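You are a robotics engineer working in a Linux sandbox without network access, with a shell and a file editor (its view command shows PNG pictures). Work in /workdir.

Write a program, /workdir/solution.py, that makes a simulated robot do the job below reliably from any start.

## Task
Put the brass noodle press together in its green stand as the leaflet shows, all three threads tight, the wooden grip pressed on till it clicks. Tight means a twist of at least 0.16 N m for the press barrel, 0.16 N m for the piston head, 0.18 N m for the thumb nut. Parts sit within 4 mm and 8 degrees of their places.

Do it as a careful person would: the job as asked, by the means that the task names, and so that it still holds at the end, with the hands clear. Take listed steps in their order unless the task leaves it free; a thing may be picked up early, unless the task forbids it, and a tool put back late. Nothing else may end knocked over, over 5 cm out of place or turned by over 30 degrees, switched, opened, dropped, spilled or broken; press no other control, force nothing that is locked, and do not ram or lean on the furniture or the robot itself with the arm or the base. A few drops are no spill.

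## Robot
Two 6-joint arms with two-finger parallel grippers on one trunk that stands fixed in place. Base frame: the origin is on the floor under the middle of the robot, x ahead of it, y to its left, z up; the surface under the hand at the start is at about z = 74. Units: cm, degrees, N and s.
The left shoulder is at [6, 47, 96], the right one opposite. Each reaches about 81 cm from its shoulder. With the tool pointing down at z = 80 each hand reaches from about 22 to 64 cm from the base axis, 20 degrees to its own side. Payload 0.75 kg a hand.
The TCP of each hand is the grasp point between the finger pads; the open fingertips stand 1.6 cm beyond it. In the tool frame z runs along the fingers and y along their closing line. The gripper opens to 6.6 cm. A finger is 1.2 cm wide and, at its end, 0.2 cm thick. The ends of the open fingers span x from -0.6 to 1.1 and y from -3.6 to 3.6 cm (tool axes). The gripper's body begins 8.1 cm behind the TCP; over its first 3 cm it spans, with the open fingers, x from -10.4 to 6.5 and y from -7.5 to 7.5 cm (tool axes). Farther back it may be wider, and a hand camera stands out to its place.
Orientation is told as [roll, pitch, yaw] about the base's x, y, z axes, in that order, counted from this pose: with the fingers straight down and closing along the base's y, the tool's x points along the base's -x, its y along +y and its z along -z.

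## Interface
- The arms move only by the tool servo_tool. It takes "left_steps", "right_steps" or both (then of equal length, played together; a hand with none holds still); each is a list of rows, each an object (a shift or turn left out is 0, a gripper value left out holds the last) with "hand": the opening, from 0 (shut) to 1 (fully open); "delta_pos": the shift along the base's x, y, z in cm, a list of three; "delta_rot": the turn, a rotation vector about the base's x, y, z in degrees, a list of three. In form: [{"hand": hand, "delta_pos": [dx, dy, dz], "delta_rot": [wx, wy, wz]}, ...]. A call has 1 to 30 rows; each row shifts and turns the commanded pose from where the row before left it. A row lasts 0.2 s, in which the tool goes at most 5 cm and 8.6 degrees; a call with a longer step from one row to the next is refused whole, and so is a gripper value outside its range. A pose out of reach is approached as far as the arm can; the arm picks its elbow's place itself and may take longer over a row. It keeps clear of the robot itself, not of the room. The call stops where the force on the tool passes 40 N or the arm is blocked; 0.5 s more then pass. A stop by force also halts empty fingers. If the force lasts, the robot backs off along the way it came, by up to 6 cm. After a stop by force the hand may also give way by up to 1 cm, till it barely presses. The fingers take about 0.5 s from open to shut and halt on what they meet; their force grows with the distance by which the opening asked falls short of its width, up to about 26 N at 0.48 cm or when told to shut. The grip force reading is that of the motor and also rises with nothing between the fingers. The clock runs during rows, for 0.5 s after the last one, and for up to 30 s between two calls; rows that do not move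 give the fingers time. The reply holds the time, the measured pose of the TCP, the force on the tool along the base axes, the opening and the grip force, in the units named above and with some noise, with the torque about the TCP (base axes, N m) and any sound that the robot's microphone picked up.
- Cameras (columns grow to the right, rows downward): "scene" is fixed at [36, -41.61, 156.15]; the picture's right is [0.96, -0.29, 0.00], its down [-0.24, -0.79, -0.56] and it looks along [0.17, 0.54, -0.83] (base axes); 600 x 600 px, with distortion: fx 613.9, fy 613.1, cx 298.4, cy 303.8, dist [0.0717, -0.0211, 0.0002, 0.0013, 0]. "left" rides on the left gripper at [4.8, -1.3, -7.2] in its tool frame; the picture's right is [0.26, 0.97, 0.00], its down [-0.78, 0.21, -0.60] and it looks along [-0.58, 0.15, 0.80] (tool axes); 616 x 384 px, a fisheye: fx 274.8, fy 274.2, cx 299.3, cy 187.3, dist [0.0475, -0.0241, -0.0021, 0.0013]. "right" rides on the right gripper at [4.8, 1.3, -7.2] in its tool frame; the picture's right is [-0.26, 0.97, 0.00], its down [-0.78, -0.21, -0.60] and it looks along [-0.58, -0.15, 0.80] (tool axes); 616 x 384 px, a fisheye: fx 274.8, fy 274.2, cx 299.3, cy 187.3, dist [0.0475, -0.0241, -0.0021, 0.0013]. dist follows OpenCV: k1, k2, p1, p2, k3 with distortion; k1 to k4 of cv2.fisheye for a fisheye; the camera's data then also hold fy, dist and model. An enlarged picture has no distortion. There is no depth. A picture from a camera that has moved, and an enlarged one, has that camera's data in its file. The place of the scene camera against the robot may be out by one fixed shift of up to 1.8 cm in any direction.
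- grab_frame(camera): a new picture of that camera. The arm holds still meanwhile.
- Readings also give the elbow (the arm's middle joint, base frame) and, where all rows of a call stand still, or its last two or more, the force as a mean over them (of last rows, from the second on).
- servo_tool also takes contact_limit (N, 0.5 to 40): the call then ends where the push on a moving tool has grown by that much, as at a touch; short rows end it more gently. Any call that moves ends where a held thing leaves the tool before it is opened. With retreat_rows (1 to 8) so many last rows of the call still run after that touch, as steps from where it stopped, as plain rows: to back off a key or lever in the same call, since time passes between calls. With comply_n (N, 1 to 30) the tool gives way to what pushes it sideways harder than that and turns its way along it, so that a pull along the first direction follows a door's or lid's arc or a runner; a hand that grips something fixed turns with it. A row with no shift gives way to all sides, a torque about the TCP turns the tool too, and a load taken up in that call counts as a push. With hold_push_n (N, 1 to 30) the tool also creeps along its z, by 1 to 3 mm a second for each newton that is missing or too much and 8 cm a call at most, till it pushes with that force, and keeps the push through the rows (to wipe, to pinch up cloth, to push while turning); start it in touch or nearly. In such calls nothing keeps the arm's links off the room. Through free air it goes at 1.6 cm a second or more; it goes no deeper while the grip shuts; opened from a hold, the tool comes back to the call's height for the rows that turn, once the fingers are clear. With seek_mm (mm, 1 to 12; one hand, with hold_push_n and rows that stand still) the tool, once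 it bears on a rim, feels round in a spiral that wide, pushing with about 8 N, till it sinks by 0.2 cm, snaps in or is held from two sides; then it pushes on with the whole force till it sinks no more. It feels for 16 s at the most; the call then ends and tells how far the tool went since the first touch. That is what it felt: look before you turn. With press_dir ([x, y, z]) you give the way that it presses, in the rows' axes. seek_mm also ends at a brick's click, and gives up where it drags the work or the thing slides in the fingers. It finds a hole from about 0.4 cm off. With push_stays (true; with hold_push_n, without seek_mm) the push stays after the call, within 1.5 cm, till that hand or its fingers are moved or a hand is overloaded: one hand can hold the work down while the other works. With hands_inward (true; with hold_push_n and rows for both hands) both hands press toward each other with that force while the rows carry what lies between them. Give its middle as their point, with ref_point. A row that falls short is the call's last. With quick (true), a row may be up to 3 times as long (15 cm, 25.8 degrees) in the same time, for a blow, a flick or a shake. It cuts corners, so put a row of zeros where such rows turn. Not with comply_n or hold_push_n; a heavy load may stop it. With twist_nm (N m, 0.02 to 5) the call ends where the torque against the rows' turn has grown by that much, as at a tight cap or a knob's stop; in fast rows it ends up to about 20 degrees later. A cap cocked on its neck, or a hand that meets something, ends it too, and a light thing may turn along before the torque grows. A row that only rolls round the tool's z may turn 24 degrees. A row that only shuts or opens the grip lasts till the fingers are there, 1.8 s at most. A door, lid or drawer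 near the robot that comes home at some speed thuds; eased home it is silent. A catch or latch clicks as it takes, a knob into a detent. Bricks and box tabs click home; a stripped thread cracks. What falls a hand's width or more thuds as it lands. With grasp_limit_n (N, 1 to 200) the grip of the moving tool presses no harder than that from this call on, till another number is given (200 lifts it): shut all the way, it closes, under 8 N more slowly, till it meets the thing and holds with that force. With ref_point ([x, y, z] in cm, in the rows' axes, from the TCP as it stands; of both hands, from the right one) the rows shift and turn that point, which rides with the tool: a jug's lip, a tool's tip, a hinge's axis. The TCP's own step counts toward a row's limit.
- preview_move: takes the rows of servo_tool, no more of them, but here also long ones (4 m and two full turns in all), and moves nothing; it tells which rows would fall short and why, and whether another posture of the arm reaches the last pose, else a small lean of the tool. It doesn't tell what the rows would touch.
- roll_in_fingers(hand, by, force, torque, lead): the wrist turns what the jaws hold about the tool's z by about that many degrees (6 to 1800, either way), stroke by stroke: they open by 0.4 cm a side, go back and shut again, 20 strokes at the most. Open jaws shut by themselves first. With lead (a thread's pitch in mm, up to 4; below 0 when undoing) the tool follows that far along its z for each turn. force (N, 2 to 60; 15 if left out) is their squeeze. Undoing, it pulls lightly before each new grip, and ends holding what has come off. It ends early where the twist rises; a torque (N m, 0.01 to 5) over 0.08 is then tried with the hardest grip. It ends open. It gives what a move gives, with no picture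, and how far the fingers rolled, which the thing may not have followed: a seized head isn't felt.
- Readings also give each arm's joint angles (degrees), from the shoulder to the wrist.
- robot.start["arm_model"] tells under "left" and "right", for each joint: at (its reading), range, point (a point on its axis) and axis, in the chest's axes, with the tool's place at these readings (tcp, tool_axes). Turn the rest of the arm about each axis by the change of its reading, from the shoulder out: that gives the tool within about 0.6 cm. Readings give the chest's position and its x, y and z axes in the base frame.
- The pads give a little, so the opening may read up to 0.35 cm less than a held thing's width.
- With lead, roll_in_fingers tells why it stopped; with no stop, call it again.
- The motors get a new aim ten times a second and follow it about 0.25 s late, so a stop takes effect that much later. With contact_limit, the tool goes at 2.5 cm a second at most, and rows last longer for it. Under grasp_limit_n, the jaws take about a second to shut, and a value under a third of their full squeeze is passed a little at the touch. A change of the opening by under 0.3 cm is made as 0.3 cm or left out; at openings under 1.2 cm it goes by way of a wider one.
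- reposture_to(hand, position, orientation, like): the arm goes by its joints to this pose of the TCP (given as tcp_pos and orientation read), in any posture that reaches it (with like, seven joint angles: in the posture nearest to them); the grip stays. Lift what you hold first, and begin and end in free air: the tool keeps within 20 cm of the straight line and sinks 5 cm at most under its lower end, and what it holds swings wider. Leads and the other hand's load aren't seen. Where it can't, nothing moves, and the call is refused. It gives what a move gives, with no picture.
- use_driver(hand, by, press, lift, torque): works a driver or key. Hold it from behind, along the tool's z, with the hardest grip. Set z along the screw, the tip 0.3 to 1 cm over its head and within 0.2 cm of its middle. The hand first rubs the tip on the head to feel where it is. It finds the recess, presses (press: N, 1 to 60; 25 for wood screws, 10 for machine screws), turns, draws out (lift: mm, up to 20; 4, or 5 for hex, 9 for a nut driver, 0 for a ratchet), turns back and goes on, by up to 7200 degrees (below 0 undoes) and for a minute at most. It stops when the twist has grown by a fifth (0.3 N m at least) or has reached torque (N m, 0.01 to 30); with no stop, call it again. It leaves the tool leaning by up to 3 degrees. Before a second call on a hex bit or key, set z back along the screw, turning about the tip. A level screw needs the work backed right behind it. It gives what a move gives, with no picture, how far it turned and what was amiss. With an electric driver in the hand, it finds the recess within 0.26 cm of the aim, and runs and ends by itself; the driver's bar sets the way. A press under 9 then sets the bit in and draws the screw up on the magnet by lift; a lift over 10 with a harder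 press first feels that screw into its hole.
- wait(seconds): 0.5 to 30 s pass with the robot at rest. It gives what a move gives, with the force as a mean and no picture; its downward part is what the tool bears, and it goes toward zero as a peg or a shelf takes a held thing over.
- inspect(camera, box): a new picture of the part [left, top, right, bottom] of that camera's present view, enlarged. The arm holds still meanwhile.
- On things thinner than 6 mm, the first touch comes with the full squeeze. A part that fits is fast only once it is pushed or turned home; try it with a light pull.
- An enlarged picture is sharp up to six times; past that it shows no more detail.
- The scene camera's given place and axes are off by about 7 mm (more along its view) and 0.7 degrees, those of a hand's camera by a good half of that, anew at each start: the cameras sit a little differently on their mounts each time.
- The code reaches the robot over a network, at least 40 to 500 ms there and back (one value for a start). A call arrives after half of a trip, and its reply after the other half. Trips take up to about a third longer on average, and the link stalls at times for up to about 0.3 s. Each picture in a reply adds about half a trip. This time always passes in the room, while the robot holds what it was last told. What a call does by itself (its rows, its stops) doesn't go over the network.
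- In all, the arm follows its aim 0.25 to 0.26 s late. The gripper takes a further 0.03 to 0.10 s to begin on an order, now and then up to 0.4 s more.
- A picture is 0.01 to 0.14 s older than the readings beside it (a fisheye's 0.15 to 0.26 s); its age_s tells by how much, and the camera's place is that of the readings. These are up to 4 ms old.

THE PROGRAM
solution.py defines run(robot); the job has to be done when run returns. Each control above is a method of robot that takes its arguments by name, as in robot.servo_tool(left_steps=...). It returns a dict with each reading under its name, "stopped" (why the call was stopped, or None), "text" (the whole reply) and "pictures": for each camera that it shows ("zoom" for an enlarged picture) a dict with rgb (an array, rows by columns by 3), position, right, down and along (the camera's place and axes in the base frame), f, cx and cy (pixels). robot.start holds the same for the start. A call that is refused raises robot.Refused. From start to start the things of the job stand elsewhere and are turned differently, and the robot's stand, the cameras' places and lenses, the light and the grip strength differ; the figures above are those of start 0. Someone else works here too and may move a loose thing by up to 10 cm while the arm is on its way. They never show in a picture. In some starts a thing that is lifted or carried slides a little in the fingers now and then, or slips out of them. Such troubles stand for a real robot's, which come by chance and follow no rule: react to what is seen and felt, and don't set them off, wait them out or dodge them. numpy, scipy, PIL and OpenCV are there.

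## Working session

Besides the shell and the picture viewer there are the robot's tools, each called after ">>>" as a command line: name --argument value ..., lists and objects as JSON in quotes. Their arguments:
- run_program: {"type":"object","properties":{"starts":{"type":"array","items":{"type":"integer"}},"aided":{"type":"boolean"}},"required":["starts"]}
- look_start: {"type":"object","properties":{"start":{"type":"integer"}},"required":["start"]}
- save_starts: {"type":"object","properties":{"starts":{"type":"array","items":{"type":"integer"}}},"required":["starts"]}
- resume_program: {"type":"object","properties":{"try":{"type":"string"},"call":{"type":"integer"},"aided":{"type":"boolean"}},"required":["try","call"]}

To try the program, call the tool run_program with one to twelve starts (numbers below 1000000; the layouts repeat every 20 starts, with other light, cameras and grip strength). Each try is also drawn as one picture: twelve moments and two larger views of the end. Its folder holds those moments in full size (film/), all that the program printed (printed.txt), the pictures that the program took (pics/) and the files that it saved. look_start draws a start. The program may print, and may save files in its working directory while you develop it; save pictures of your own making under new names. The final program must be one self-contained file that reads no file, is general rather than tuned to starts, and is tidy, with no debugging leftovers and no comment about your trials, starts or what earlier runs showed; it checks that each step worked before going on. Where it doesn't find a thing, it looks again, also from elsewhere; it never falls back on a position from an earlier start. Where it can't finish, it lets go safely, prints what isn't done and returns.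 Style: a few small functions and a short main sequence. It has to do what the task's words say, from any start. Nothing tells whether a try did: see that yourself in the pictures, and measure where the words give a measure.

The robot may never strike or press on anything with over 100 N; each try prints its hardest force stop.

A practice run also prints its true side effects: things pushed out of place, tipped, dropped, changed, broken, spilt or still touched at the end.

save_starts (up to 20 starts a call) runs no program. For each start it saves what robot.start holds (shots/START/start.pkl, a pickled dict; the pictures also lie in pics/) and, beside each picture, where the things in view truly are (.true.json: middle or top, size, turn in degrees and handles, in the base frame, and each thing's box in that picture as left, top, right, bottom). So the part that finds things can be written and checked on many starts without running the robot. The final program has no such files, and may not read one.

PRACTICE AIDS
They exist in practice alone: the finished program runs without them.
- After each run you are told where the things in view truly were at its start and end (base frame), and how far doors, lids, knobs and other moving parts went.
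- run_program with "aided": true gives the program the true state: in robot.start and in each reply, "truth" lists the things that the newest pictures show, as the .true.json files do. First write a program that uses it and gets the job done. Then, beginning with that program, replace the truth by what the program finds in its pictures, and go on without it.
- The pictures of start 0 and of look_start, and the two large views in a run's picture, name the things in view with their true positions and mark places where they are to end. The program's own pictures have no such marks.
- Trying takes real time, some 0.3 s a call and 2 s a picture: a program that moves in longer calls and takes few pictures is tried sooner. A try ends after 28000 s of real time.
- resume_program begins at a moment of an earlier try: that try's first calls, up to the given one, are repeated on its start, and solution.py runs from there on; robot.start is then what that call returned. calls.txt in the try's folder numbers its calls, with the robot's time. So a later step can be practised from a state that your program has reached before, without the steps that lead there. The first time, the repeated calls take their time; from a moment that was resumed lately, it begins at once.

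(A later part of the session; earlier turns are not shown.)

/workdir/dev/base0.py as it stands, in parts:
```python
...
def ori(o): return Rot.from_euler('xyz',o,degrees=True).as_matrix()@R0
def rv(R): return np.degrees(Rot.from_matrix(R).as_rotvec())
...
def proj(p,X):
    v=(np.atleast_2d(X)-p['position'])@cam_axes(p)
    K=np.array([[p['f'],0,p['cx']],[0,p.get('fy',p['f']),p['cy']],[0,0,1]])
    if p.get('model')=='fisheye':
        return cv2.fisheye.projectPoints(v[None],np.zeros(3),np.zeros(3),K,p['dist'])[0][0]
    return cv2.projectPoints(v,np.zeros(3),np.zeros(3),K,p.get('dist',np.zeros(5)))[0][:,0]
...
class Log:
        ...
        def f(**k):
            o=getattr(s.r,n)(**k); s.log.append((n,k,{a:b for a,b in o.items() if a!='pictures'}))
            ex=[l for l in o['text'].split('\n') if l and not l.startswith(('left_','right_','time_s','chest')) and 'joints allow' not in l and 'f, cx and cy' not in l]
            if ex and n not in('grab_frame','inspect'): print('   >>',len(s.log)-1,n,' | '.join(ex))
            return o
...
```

View /tmp/m0.png

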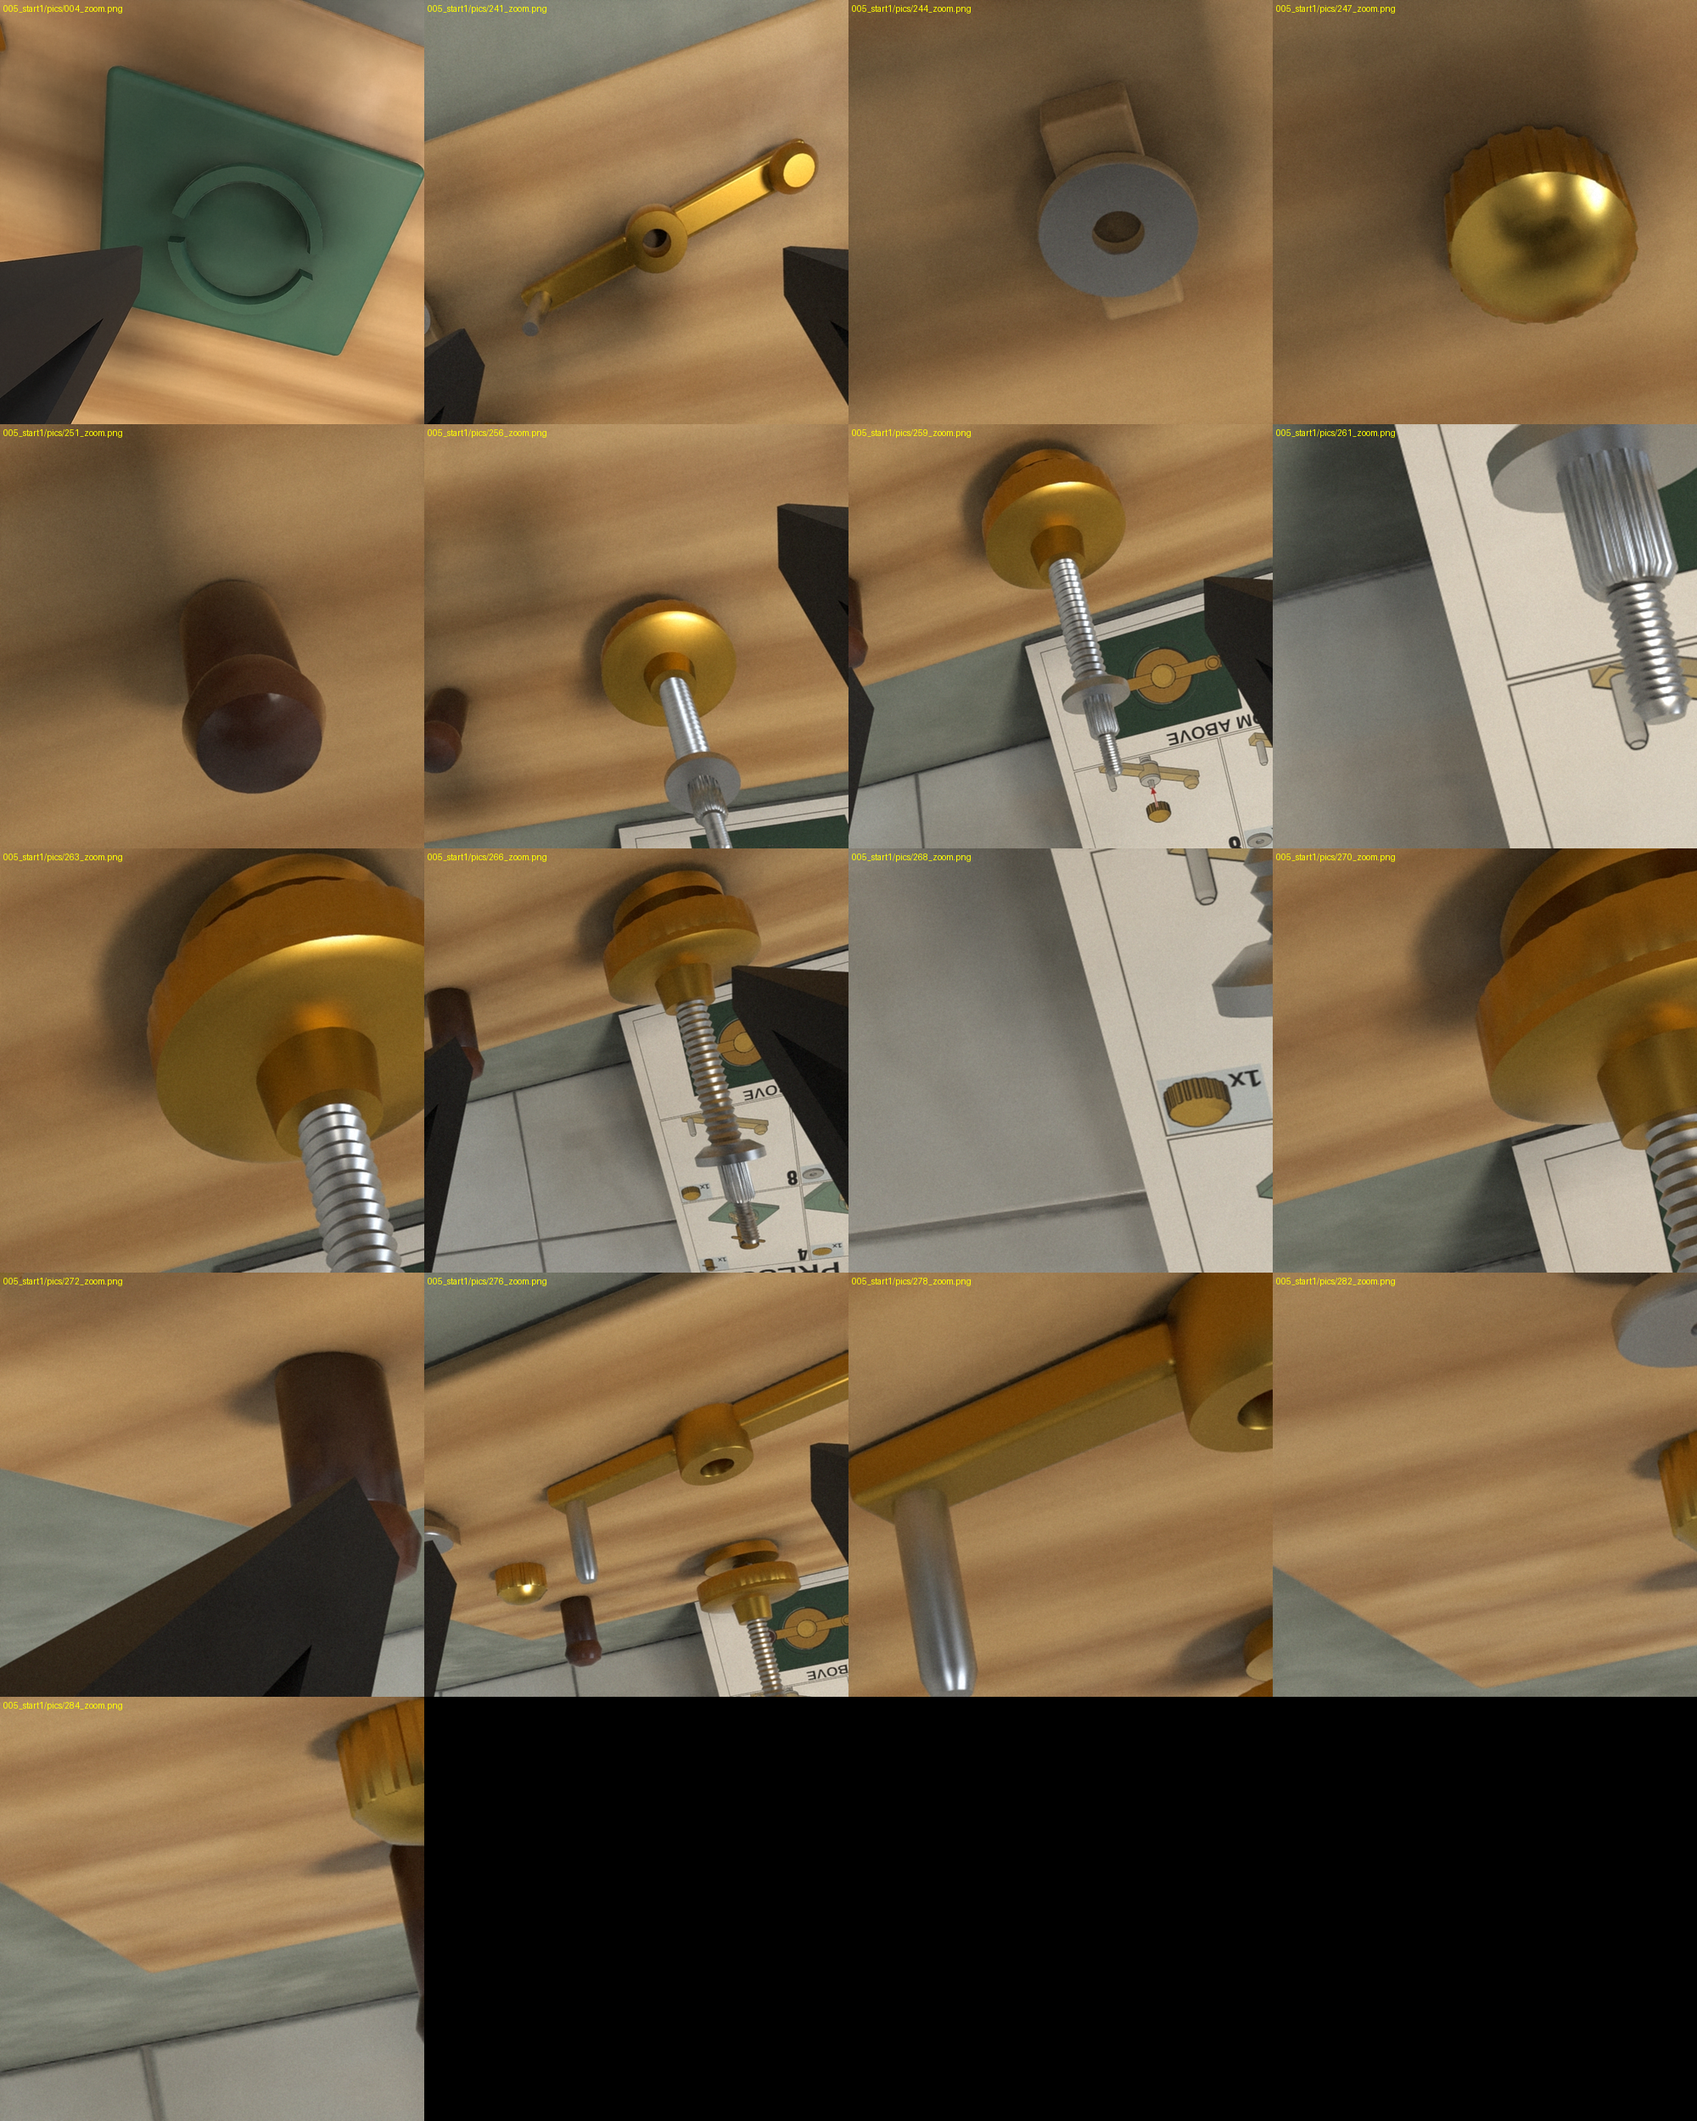

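```bash
cd /workdir; cat > dev/an1.py <<'EOF'
import sys; sys.path.insert(0,'dev')
from base0 import *
import matplotlib; matplotlib.use('Agg'); import matplotlib.pyplot as plt
EOF
python3 dev/an1.py; cat > dev/an1.py <<'EOF'
import sys; sys.path.insert(0,'dev')
from base0 import *
np.set_printoptions(precision=3,suppress=True,linewidth=200)
log=pickle.load(open('runs/005_start1/log.pkl','rb'))
am=log[0][2]['arm_model']
for h in am:
    m=am[h]; P=np.array(m['point']); print(h,np.linalg.norm(np.diff(np.vstack([P,m['tcp']]),axis=0),axis=1))
def fk(m,q):
    R=np.eye(3);t=np.zeros(3)
    for i in range(7):
        a=np.array(m['axis'][i]); 
        if not a.any(): continue
        a=a/np.linalg.norm(a); Ri=Rot.from_rotvec(a*np.radians(q[i]-m['at'][i])).as_matrix(); p=np.array(m['point'][i])
        t=t+R@(p-Ri@p); R=R@Ri
    return R@np.array(m['tcp'])+t+[0,0,96], R@np.array(m['tool_axes']).T
for h in am:
  print(h,fk(am[h],np.zeros(7)))
  E=[]
  for n,k,o in log:
    if h+'_tcp_pos' in o:
        p,R=fk(am[h],o[h+'_joint angles']); E.append(np.r_[p-o[h+'_tcp_pos'],rv(R@ori(o[h+'_orientation']).T)])
  print(np.mean(E,0),np.std(E,0),np.abs(E).max(0))
c=np.zeros(3)
for i in list(range(5,149,2)):
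    n,k,o=log[i]
    c=sum(np.array(log[j][1]['left_steps'][0]['delta_pos']) for j in range(5,i+1))
    print(i,c,np.array(o['left_tcp_pos']),np.array(o['left_joint angles'])[[0,1,3,4,5,6]],o['left_force'])
EOF
python3 dev/an1.py
```

```text
left [ 4.8    0.    30.587 20.002 10.003 10.472  9.502]
right [ 4.81   0.    30.588 19.998 10.002 10.472  9.502]
left (array([ 11.942,  46.994, 175.981]), array([[ 1.   ,  0.001, -0.001],
       [-0.001,  1.   ,  0.   ],
       [ 0.001,  0.   ,  1.   ]]))
[ 0.004 -0.005  0.005 -0.001 -0.004 -0.007] [0.029 0.028 0.032 0.054 0.049 0.047] [0.065 0.065 0.075 0.157 0.128 0.134]
right (array([ 11.965, -47.004, 175.977]), array([[ 1.   , -0.001, -0.001],
       [ 0.001,  1.   ,  0.   ],
       [ 0.001,  0.   ,  1.   ]]))
[-0.022 -0.004 -0.009 -0.024  0.047 -0.029] [0.019 0.017 0.022 0.044 0.056 0.052] [0.039 0.073 0.075 0.11  0.134 0.114]
5 [0.1 0.  0. ] [47.3   5.3  90.29] [ 45.2  64.2  13.1   0.3 103.2  45.4] [-3.6, 2.8, 1.5]
7 [0.3 0.  0. ] [47.41  5.37 90.24] [ 45.1  64.6  12.5   0.3 103.4  45.2] [-2.7, 2.3, 2.0]
9 [0.5 0.  0. ] [47.4   5.39 90.25] [ 45.   64.6  12.5   0.3 103.5  45.1] [-3.9, 2.7, 2.1]
11 [0.7 0.  0. ] [47.54  5.53 90.25] [ 44.9  64.7  12.3   0.3 103.6  45. ] [-2.4, 0.5, 2.4]
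13 [0.7 0.  0. ] [47.63  5.6  90.12] [ 44.8  64.8  12.3   0.3 103.6  44.9] [-2.4, 0.9, 2.4]
15 [0.5 0.  0. ] [47.64  5.6  90.13] [ 44.8  64.8  12.2   0.3 103.6  44.9] [-1.8, 1.9, 1.6]
17 [0.3 0.  0. ] [47.63  5.61 90.12] [ 44.8  65.   11.9   0.3 103.8  44.9] [0.8, -0.2, 1.0]
19 [0.1 0.  0. ] [47.41  5.72 88.92] [ 44.8  62.5  19.2   0.3 100.   44.9] [9.3, -7.8, -2.7]
21 [-0.1  0.   0. ] [47.22  5.81 88.79] [44.9 61.  22.5  0.3 98.4 45. ] [16.3, -16.0, -0.4]
23 [-0.3  0.   0. ] [47.05  5.86 88.88] [45.  59.3 25.6  0.3 96.9 45. ] [16.7, -16.3, -0.4]
25 [-0.5  0.   0. ] [46.82  5.85 88.85] [45.1 58.6 27.1  0.3 96.2 45.2] [17.5, -16.8, -0.2]
27 [-0.7  0.   0. ] [46.64  5.84 88.82] [45.3 57.7 28.9  0.3 95.2 45.3] [18.6, -17.8, 0.0]
29 [-0.7  0.   0. ] [46.57  5.81 88.85] [45.3 57.4 29.5  0.3 95.  45.4] [17.7, -17.4, 0.8]
31 [-0.5  0.   0. ] [46.64  5.74 89.38] [45.3 57.4 28.3  0.3 95.7 45.4] [-7.9, 6.6, -3.6]
33 [-0.3  0.   0. ] [46.77  5.59 90.18] [45.3 57.5 26.7  0.3 96.5 45.4] [-14.2, 14.9, -2.3]
35 [-0.1  0.   0. ] [46.87  5.51 90.19] [45.3 58.4 24.9  0.3 97.4 45.4] [-14.5, 14.0, -1.6]
37 [0.1 0.  0. ] [47.12  5.46 90.25] [45.2 60.1 21.4  0.3 99.1 45.3] [-13.2, 11.4, -0.8]
39 [0.3 0.  0. ] [47.26  5.5  90.25] [ 45.1  61.1  19.4   0.3 100.1  45.2] [-10.3, 9.5, -0.5]
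41 [0.5 0.  0. ] [47.35  5.53 90.26] [ 45.   61.9  17.9   0.3 100.9  45.1] [-9.1, 8.3, 0.7]
43 [0.7 0.  0. ] [47.45  5.51 90.15] [ 44.9  62.7  16.5   0.3 101.4  45. ] [-7.3, 6.0, -0.5]
45 [0.7 0.  0. ] [47.54  5.56 90.15] [ 44.8  62.7  16.5   0.3 101.4  44.9] [-0.4, 0.2, 0.8]
47 [0.5 0.  0. ] [47.35  5.76 88.69] [44.8 62.1 20.6  0.3 99.2 44.9] [8.0, -7.4, -3.4]
49 [0.3 0.  0. ] [47.23  5.86 88.71] [44.8 60.5 23.6  0.3 97.7 44.9] [17.0, -16.5, -1.0]
51 [0.1 0.  0. ] [47.11  5.98 88.75] [44.8 59.2 26.1  0.3 96.5 44.9] [17.2, -17.0, -0.8]
53 [0.  0.1 0. ] [47.06  6.01 88.68] [44.8 58.8 26.9  0.3 96.2 44.9] [18.2, -16.1, -0.7]
55 [0.  0.3 0. ] [46.94  6.13 88.7 ] [44.8 57.6 29.4  0.3 94.9 44.9] [18.8, -18.0, -0.5]
57 [0.  0.5 0. ] [46.83  6.23 88.68] [44.8 56.9 30.8  0.3 94.2 44.9] [18.3, -18.5, -0.6]
59 [0.  0.7 0. ] [46.79  6.28 88.82] [44.8 56.4 31.5  0.3 94.  44.9] [17.6, -17.8, -0.2]
61 [0.  0.7 0. ] [46.67  6.42 88.79] [44.8 55.6 33.   0.3 93.3 44.9] [3.1, -3.0, -2.3]
63 [0.  0.5 0. ] [46.7   6.37 89.18] [44.8 55.6 32.3  0.3 93.7 44.9] [-5.3, 5.5, -3.5]
65 [0.  0.3 0. ] [46.85  6.22 89.88] [44.8 55.6 30.9  0.3 94.5 44.9] [-10.7, 12.0, -1.9]
67 [0.  0.1 0. ] [47.01  6.05 90.21] [44.8 56.4 28.7  0.3 95.5 44.9] [-14.4, 14.9, -2.0]
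69 [ 0.  -0.1  0. ] [47.05  5.86 90.23] [45.  57.1 27.3  0.3 96.1 45. ] [-9.4, 10.5, -0.6]
71 [ 0.  -0.3  0. ] [47.02  5.7  90.15] [45.1 58.3 25.2  0.3 97.2 45.2] [-13.6, 14.6, -1.2]
73 [ 0.  -0.5  0. ] [47.1   5.44 90.15] [45.2 60.1 21.6  0.3 98.9 45.3] [-11.7, 12.7, -0.8]
75 [ 0.  -0.7  0. ] [47.06  5.26 90.12] [45.4 61.  19.8  0.3 99.8 45.5] [-9.6, 11.3, -0.9]
77 [ 0.  -0.7  0. ] [47.03  5.16 90.15] [ 45.4  62.1  17.6   0.3 100.9  45.6] [-8.1, 9.6, 0.4]
79 [ 0.  -0.5  0. ] [46.84  5.36 88.62] [45.4 61.  22.7  0.3 98.1 45.6] [14.4, -14.8, -1.7]
81 [ 0.  -0.3  0. ] [46.77  5.44 88.69] [45.4 60.2 24.3  0.3 97.3 45.6] [16.2, -16.5, -0.2]
83 [ 0.  -0.1  0. ] [46.68  5.52 88.77] [45.4 59.2 26.   0.3 96.6 45.5] [17.1, -16.8, -0.6]
85 [0.  0.1 0. ] [46.67  5.69 88.72] [45.3 58.4 27.7  0.3 95.7 45.4] [16.5, -17.3, -0.2]
87 [0.  0.3 0. ] [46.69  5.96 88.76] [45.1 57.2 29.9  0.3 94.7 45.2] [17.5, -18.8, 0.1]
89 [0.  0.5 0. ] [46.62  6.14 88.71] [45.1 56.4 31.6  0.3 93.9 45.1] [17.1, -17.2, 0.0]
91 [0.  0.7 0. ] [46.68  6.26 88.78] [44.9 55.9 32.5  0.3 93.4 45. ] [17.7, -17.7, 0.6]
93 [0.  0.7 0. ] [46.7   6.32 88.79] [44.9 55.8 32.6  0.3 93.4 44.9] [7.3, -7.5, -2.1]
95 [0.  0.5 0. ] [46.71  6.33 89.07] [44.8 55.8 32.   0.3 93.9 44.9] [-5.2, 4.6, -4.0]
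97 [0.  0.3 0. ] [46.88  6.15 89.91] [44.9 55.9 30.4  0.3 94.7 44.9] [-12.4, 12.7, -2.2]
99 [0.  0.1 0. ] [47.05  5.99 90.18] [44.9 56.9 27.9  0.3 95.9 44.9] [-13.9, 15.0, -2.3]
101 [0.  0.  0.1] [47.11  5.9  90.21] [44.9 57.6 26.4  0.3 96.7 45. ] [-13.9, 15.1, -1.5]
103 [0.  0.  0.3] [47.14  5.82 90.33] [44.9 57.8 25.8  0.3 96.9 45. ] [4.5, -3.2, 1.9]
105 [0.  0.  0.5] [47.03  5.81 90.38] [45.  57.8 25.7  0.3 97.1 45.1] [5.7, -5.2, 2.7]
107 [0.  0.  0.7] [46.96  5.89 90.7 ] [45.  57.9 24.9  0.3 98.1 45.1] [-10.9, 11.5, -1.8]
109 [0.  0.  0.7] [46.96  5.88 90.71] [45.  57.9 24.9  0.4 98.1 45.1] [-11.5, 12.2, -1.5]
111 [0.  0.  0.5] [47.05  5.75 90.54] [45.  57.8 25.3  0.4 97.3 45.1] [5.3, -5.1, 2.3]
113 [0.  0.  0.3] [47.    5.8  90.29] [45.  57.9 25.8  0.4 97.1 45.1] [-4.4, 5.4, -2.0]
115 [0.  0.  0.1] [47.03  5.75 90.27] [45.  57.8 25.8  0.4 96.8 45.1] [1.6, -1.9, 1.7]
117 [ 0.   0.  -0.1] [47.    5.8  89.54] [45.  57.8 27.4  0.4 95.8 45.1] [10.7, -9.0, 1.7]
119 [ 0.   0.  -0.3] [47.01  5.8  89.32] [45.  57.7 27.8  0.4 95.3 45.1] [9.9, -8.5, 1.9]
121 [ 0.   0.  -0.5] [46.99  5.77 89.16] [45.  57.7 28.2  0.4 95.  45.1] [8.6, -9.1, 1.7]
123 [ 0.   0.  -0.7] [46.93  5.84 88.63] [45.  57.7 29.3  0.4 94.3 45.1] [12.7, -11.6, 0.2]
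125 [ 0.   0.  -0.7] [46.93  5.83 88.64] [45.1 57.7 29.3  0.4 94.3 45.1] [4.1, -3.2, -1.2]
127 [ 0.   0.  -0.5] [46.88  5.88 88.88] [45.1 57.7 28.8  0.4 94.9 45.1] [-6.9, 7.6, -3.3]
129 [ 0.   0.  -0.3] [46.87  5.87 88.8 ] [45.1 57.6 29.1  0.4 94.7 45.1] [6.3, -5.8, -2.1]
131 [ 0.   0.  -0.1] [46.83  5.92 89.07] [45.1 57.7 28.4  0.4 95.5 45.1] [-5.3, 6.2, -3.0]
133 [0.  0.  0.1] [46.85  5.86 89.49] [45.1 57.7 27.6  0.4 96.  45.1] [-7.5, 7.5, -2.9]
135 [0.  0.  0.3] [46.93  5.78 90.28] [45.1 57.8 25.9  0.4 97.1 45.1] [-11.6, 12.5, -3.0]
137 [0.  0.  0.5] [46.91  5.78 90.28] [45.1 57.7 26.   0.4 97.2 45.1] [-3.5, 3.5, -1.0]
139 [0.  0.  0.7] [46.99  5.71 90.81] [45.1 58.  24.4  0.4 98.1 45.1] [-0.3, 1.6, 1.1]
141 [0.  0.  0.7] [46.97  5.74 90.92] [45.1 58.  24.2  0.4 98.3 45.1] [0.8, -0.3, 2.2]
143 [0.  0.  0.5] [47.    5.67 90.71] [45.1 58.  24.6  0.4 97.7 45.1] [3.4, -3.5, 2.9]
145 [0.  0.  0.3] [46.98  5.73 90.31] [45.1 58.  25.4  0.4 97.3 45.1] [-4.3, 3.8, 0.6]
147 [0.  0.  0.1] [46.9   5.82 89.44] [45.1 57.9 27.3  0.4 96.1 45.1] [12.0, -11.8, 0.4]Traceback (most recent call last):
  File "/workdir/dev/an1.py", line 3, in <module>
    import matplotlib; matplotlib.use('Agg'); import matplotlib.pyplot as plt
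    ^^^^^^^^^^^^^^^^^
ModuleNotFoundError: No module named 'matplotlib'
```

```bash
cd /workdir; cat > dev/vis0.py <<'EOF'
import numpy as np, json, cv2
from scipy.spatial.transform import Rotation as Rot
def pose(p=(0,0,0),w=(0,0,0)):
    T=np.eye(4); T[:3,:3]=Rot.from_rotvec(w,degrees=True).as_matrix(); T[:3,3]=p; return T
def app(T,X): return np.asarray(X,float)@T[:3,:3].T+T[:3,3]
inv=np.linalg.inv
def unit(v): return v/np.maximum(np.linalg.norm(v,axis=-1,keepdims=True),1e-9)
class Lathe:
    def __init__(s,prof,at=None,soft=(),gap=0,n=72):
        s.prof=np.array(prof,float); s.at=np.eye(4) if at is None else at; s.soft=soft; s.gap=gap; s.n=n
    def edges(s,eye):
        e=app(inv(s.at),eye); P=[];T=[];I=[]
        for i,(r,z) in enumerate(s.prof):
            if r>0 and i not in s.soft:
                a=(np.arange(s.n)+.5)*2*np.pi/s.n
                P.append(np.c_[r*np.cos(a),r*np.sin(a),z+0*a]); T.append(np.c_[-np.sin(a),np.cos(a),0*a]); I.append(np.full(s.n,i))
        for i,((r0,z0),(r1,z1)) in enumerate(zip(s.prof[:-1],s.prof[1:])):
            if z1-z0<0.05: continue
            c=(r0+(r1-r0)/(z1-z0)*(e[2]-z0))/np.hypot(e[0],e[1])
            ok=abs(c)<1; c=np.clip(c,-1,1)
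            for sg in(1,-1):
                a=np.arctan2(e[1],e[0])+sg*np.arccos(c); t=(np.arange(16)+.5)/16; r=r0+(r1-r0)*t
                P.append(np.c_[r*np.cos(a),r*np.sin(a),z0+(z1-z0)*t]); T.append(np.tile(unit(np.array([(r1-r0)*np.cos(a),(r1-r0)*np.sin(a),z1-z0])),(16,1))); I.append(np.full(16,100+i if ok else -1))
        P,T,I=map(np.concatenate,(P,T,I))
        I=np.where(np.abs(P[:,1])<s.gap*1.15,-1,I)
        return app(s.at,P),T@s.at[:3,:3].T,I
    def hides(s,eye,X):
        M=inv(s.at); X=app(M,X); d=app(M,eye)-X; d=unit(d); hit=np.zeros(len(X),bool)
        for (r0,z0),(r1,z1) in zip(s.prof[:-1],s.prof[1:]):
            with np.errstate(all='ignore'):
                if abs(z1-z0)<1e-6:
                    t=(z0-X[:,2])/d[:,2]; H=X+t[:,None]*d; r=np.hypot(H[:,0],H[:,1])
                    hit|=(t>0.02)&(r>=min(r0,r1))&(r<=max(r0,r1))
                else:
                    k=(r1-r0)/(z1-z0); rr=r0+k*(X[:,2]-z0); dr=k*d[:,2]
                    a=d[:,0]**2+d[:,1]**2-dr**2; b=X[:,0]*d[:,0]+X[:,1]*d[:,1]-rr*dr; c=X[:,0]**2+X[:,1]**2-rr**2
                    q=np.sqrt(b*b-a*c)
                    for t in((-b-q)/a,(-b+q)/a):
                        z=X[:,2]+t*d[:,2]; hit|=(t>0.02)&(z>=min(z0,z1))&(z<=max(z0,z1))
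        return hit
class Box:
    def __init__(s,lo,hi,bevel=0.05,n=16): s.lo=np.array(lo,float); s.hi=np.array(hi,float); s.bevel=bevel; s.n=n
    def edges(s,eye):
        P=[];T=[];I=[]; mid=(s.lo+s.hi)/2; h=(s.hi-s.lo)/2-s.bevel
        for ax in range(3):
            u,v=(ax+1)%3,(ax+2)%3
            for su in(1,-1):
                for sv in(1,-1):
                    c=mid.copy(); c[u]+=su*h[u]; c[v]+=sv*h[v]; e=eye-c
                    n=np.zeros(3); n[u],n[v]=-e[v],e[u]; n=unit(n)
                    if n[u]*su<0: n=-n
                    sil=n[v]*sv>=0
                    t=((np.arange(s.n)+.5)/s.n*2-1)*h[ax]; p=np.tile(c+n*s.bevel,(s.n,1)); p[:,ax]+=t
                    P.append(p); T.append(np.tile(np.eye(3)[ax],(s.n,1))); I.append(np.full(s.n,200 if sil else -1))
        return map(np.concatenate,(P,T,I))
    def hides(s,eye,X):
        d=unit(eye-X); k=s.bevel*0.7+0.005
        with np.errstate(all='ignore'):
            a=(s.lo+k-X)/d; b=(s.hi-k-X)/d
        t0=np.minimum(a,b).max(1); t1=np.maximum(a,b).min(1)
        return (t1>t0)&(t1>0.02)
def edges(model,eye):
    E=[tuple(m.edges(eye)) for m in model]
    P,T,I=(np.concatenate([e[k] for e in E]) for k in range(3))
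    return P,T,I
def visible(model,eye,P):
    hit=np.zeros(len(P),bool)
    for m in model: hit|=m.hides(eye,P)
    return ~hit
class View:
    def __init__(s,p):
        s.rgb=p['rgb']; s.f=p['f']; s.c=np.array([p['cx'],p['cy']]); s.T=np.eye(4)
        s.T[:3,:3]=Rot.from_matrix(np.array([p['right'],p['down'],p['along']]).T).as_matrix(); s.T[:3,3]=p['position']
        s.img=cv2.GaussianBlur(np.log(s.rgb.astype(np.float32)+15),(0,0),0.8)
    def px(s,X): return X[...,:2]/X[...,2:]*s.f+s.c
def load(f):
    p=json.load(open(f.replace('.png','.json'))); p['rgb']=cv2.imread(f)[...,::-1].copy(); return p
def match(v,u,n,L):
    k=np.arange(-L-1,L+2,1.0); t=n[:,::-1]*[1,-1]; prof=0
    for o in(-2,0,2):
        g=(u[:,None]+n[:,None]*k[None,:,None]+t[:,None]*o).astype(np.float32)
        prof=prof+cv2.remap(v.img,g[...,0],g[...,1],cv2.INTER_LINEAR,borderMode=cv2.BORDER_REPLICATE)/3
    G=np.linalg.norm(prof[:,2:]-prof[:,:-2],axis=2)/2; k=k[1:-1]
    pk=np.zeros_like(G,bool); pk[:,1:-1]=(G[:,1:-1]>G[:,:-2])&(G[:,1:-1]>=G[:,2:])&(G[:,1:-1]>0.015)
    sc=pk*np.sqrt(G)*np.exp(-0.5*(k/(0.6*L))**2); j=np.clip(sc.argmax(1),1,len(k)-2); i=np.arange(len(u))
    a,b,c=G[i,j-1],G[i,j],G[i,j+1]
    return k[j]+np.clip(0.5*(a-c)/np.minimum(a-2*b+c,-1e-9),-.5,.5),np.where(sc.max(1)>0,b,0)
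def setup(v,model,M):
    eye=inv(M)[:3,3]; P,T,I=edges(model,eye); X=app(M,P); u=v.px(X); t=unit(v.px(app(M,P+T*.01))-u); n=t[:,::-1]*[1,-1]
    H,W=v.rgb.shape[:2]
    ok=(I>=0)&visible(model,eye,P)&(u>3).all(1)&(u<[W-4,H-4]).all(1)
    return P,u,n,ok,I
def fit(v,model,M,Ls=(20,20,12,12,8,8,5,5,3,3),sig=(1,1,1,5,5,5)):
    M0=M.copy()
    for L in Ls:
        P,u,n,ok,I=setup(v,model,M); P,u,n=P[ok],u[ok],n[ok]; d,g=match(v,u,n,L)
        J=np.stack([((v.px(app(M@pose(*(np.eye(6)[i]*1e-3).reshape(2,3)),P))-u)*n).sum(1)/1e-3 for i in range(6)],1)
        D=inv(M0)@M; x0=np.r_[D[:3,3],Rot.from_matrix(D[:3,:3]).as_rotvec(degrees=True)]; x=np.zeros(6); W=np.diag(1/np.array(sig,float)**2)
        for it in range(6):
            r=d-J@x; w=np.minimum(g/0.05,1)/(1+(r/(L*.25))**2)**2/(L*.25)**2
            x=np.linalg.solve((J.T*w)@J+W,(J.T*w)@d-W@x0)
        M=M@pose(x[:3],x[3:])
    return M,np.mean((np.abs(r)<1)&(g>0))
def coarse(v,model,M,R=80):
    P,u,n,ok,I=setup(v,model,M); u,n=u[ok],n[ok]
    im=cv2.GaussianBlur(v.img,(0,0),2.0); gx=cv2.Sobel(im,cv2.CV_32F,1,0)/8; gy=cv2.Sobel(im,cv2.CV_32F,0,1)/8
    A=np.stack([(gx*gx-gy*gy).sum(2),2*(gx*gy).sum(2)],2); A/=((gx*gx+gy*gy).sum(2)+0.01**2)[...,None]
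    A=np.pad(A,((R,R),(R,R),(0,0))); S=0
    for (x,y),(a,b) in zip(np.round(u).astype(int),n): S=S+A[y:y+2*R+1,x:x+2*R+1]@np.float32([a*a-b*b,2*a*b])
    j=np.unravel_index(S.argmax(),S.shape); sh=np.array(j[::-1])-R
    c=app(M,P[ok].mean(0)); c2=np.r_[(v.px(c)+sh-v.c)/v.f,1]; w=np.cross(unit(c),unit(c2))
    return pose(w=np.degrees(w))@M
def draw(v,model,M,im=None,S=1):
    if im is None: im=cv2.resize(v.rgb,None,fx=S,fy=S,interpolation=cv2.INTER_CUBIC)
    P,u,n,ok,I=setup(v,model,M)
    for p in u[ok]: cv2.circle(im,tuple(np.round(((p+.5)*S-.5)*16).astype(int)),12,(0,255,255),-1,cv2.LINE_AA,4)
    return im
def models(d):
    g=lambda k:d[k]
    m={}
    m['ring']=[Lathe([(g('r_hole'),0),(2.9,0),(2.9,g('r_h')),(g('r_in'),g('r_h')),(g('r_in'),g('r_led')),(g('r_hole'),g('r_led')),(g('r_hole'),0)])]+[Box((a,-g('r_lw'),g('r_l0')),(b,g('r_lw'),g('r_l1')),.08,6) for a,b in((2.7,g('r_lx')),(-g('r_lx'),-2.7))]
    m['stand']=[Box((-7,-g('s_y'),0),(7,g('s_y'),g('s_h')),g('s_b'),40),Lathe([(g('s_out'),g('s_h')),(g('s_out'),g('s_top')),(g('s_in'),g('s_top')),(g('s_in'),g('s_h'))],gap=.7)]
    m['disc']=[Lathe([(0,0),(2.4,0),(2.4,g('d_h')),(0,g('d_h'))])]
    m['barrel']=[Lathe([(g('b_in'),0),(g('b_out'),0),(g('b_out'),8.5),(g('b_in'),8.5),(g('b_in'),0)])]+[Lathe([(g('b_hr'),2.45),(g('b_hr'),g('b_hx0')),(g('b_hr1'),g('b_hx')),(0,g('b_hx'))],pose((0,0,g('b_hz')),(0,s*90,0)),soft=(0,1),n=12) for s in(1,-1)]
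    m['head']=[Lathe([(0,0),(g('h_r0'),0),(g('h_r0'),g('h_z0')),(0.6,g('h_z0')),(0.6,g('h_z1')),(g('h_r1'),g('h_z1')),(g('h_r1'),g('h_z2')),(g('h_r2'),g('h_z3')),(g('h_r3'),g('h_z4')),(g('h_rod'),g('h_z4')),(g('h_rod'),g('h_z5')),(g('h_col'),g('h_z6')),(g('h_col'),g('h_z7')),(g('h_spl'),g('h_z7')),(g('h_spl'),g('h_z8')),(g('h_st'),g('h_z9')),(g('h_st'),g('h_z10')),(g('h_tip'),12.9),(0,12.9)],soft=(3,4,9,10,13,14,15,16))]
    m['crank']=[Lathe([(g('c_in'),0),(g('c_out'),0),(g('c_out'),g('c_h')),(g('c_in'),g('c_h')),(g('c_in'),0)]),Box((.8,-g('c_w'),0),(6,g('c_w'),g('c_bh')),.1),Box((-6,-g('c_w'),0),(-.8,g('c_w'),g('c_bh')),.1),
        Lathe([(g('c_pr'),g('c_bh')),(g('c_pr'),g('c_pz')),(g('c_pt'),g('c_top')),(0,g('c_top'))],pose((g('c_px'),0,0)),soft=(1,),n=24),
        Lathe([(g('k_r0'),g('c_bh')),(g('k_r1'),g('k_z1')),(g('k_r2'),g('k_z2')),(g('k_r3'),g('k_z3')),(0,g('k_z3'))],pose((g('k_x'),0,0)),soft=(0,),n=24)]
    m['washer']=[Lathe([(g('w_in'),0),(1.1,0),(1.1,g('w_h')),(g('w_in'),g('w_h')),(g('w_in'),0)])]
    m['nut']=[Lathe([(0,0),(g('n_r'),0),(g('n_r'),g('n_z')),(g('n_r1'),g('n_z1')),(g('n_r2'),1.8),(0,1.8)],soft=(3,4))]
    m['grip']=[Lathe([(0,0),(g('g_r'),0),(g('g_r1'),g('g_z1')),(g('g_r2'),g('g_z2')),(g('g_r3'),g('g_z3')),(0,g('g_z3'))],soft=())]
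    return m
D=dict(r_hole=2.0,r_h=1.5,r_in=2.6,r_led=.3,r_lw=.5,r_l0=0,r_l1=1.2,r_lx=4.0,s_y=5.5,s_h=1.4,s_b=.3,s_out=3.6,s_top=2.1,s_in=3.0,d_h=.2,
 b_in=2.25,b_out=2.45,b_hr=.42,b_hx0=4.6,b_hr1=.28,b_hx=4.9,b_hz=6.0,
 h_r0=2.1,h_z0=.6,h_z1=1.7,h_r1=2.9,h_z2=2.9,h_r2=1.1,h_z3=3.1,h_r3=.9,h_z4=4.2,h_rod=.55,h_z5=9.4,h_col=1.1,h_z6=9.7,h_z7=10,h_spl=.45,h_z8=11.3,h_st=.28,h_z9=11.5,h_z10=12.7,h_tip=.2,
 c_in=.52,c_out=1.1,c_h=1.5,c_w=.6,c_bh=.7,c_pr=.35,c_pz=3.4,c_pt=.25,c_top=3.7,c_px=5.2,k_r0=.5,k_r1=.8,k_z1=1.2,k_r2=.75,k_z2=1.7,k_r3=.45,k_z3=2.1,k_x=-5.2,
 w_in=.37,w_h=.3,n_r=1.25,n_z=1.2,n_r1=.9,n_z1=1.6,n_r2=.3,g_r=1.0,g_r1=1.0,g_z1=3.3,g_r2=1.2,g_z2=3.9,g_r3=.95,g_z3=4.5)
TRUE=dict(ring=(48.1,20,74.9,-80),disc=(48.1,31,75.9,-90),crank=(47.1,-13.2,74.9,-78),washer=(47.1,-24,75.7,-90),barrel=(61.1,24,74.9,-105),head=(62.1,-13,74.9,-90),nut=(55.1,-24,74.9,-90),grip=(63.1,-24,74.9,-90),stand=(51.1,4,74.9,-90))
TP={k:pose(v[:3],(0,0,v[3])) for k,v in TRUE.items()}
EOF
cat > dev/geo1.py <<'EOF'
import sys; sys.path.insert(0,'dev')
from vis0 import *
names=['ring','disc','crank','washer','barrel','head','nut','grip','stand']
m=models(D); ims=[]
for i,k in enumerate(names):
    v=View(load(f'runs/003_start8/pics/{i+1:03d}_zoom.png'))
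    M=inv(v.T)@TP[k]; M=coarse(v,m[k],M,150); M,q=fit(v,m[k],M,sig=(.1,.1,.1,.3,.3,.3)); print(k,q)
    ims.append(cv2.resize(draw(v,m[k],M),(600,600)))
cv2.imwrite('/tmp/m0.png',np.vstack([np.hstack(ims[i:i+3]) for i in(0,3,6)])[...,::-1])
EOF
python3 dev/geo1.py
```

```text
ring 0.5606060606060606
disc 0.9911504424778761
crank 0.6054545454545455
washer 0.6363636363636364
barrel 0.6626865671641791
head 0.5603448275862069
nut 0.5436241610738255
grip 0.4007220216606498
stand 0.6147959183673469
```

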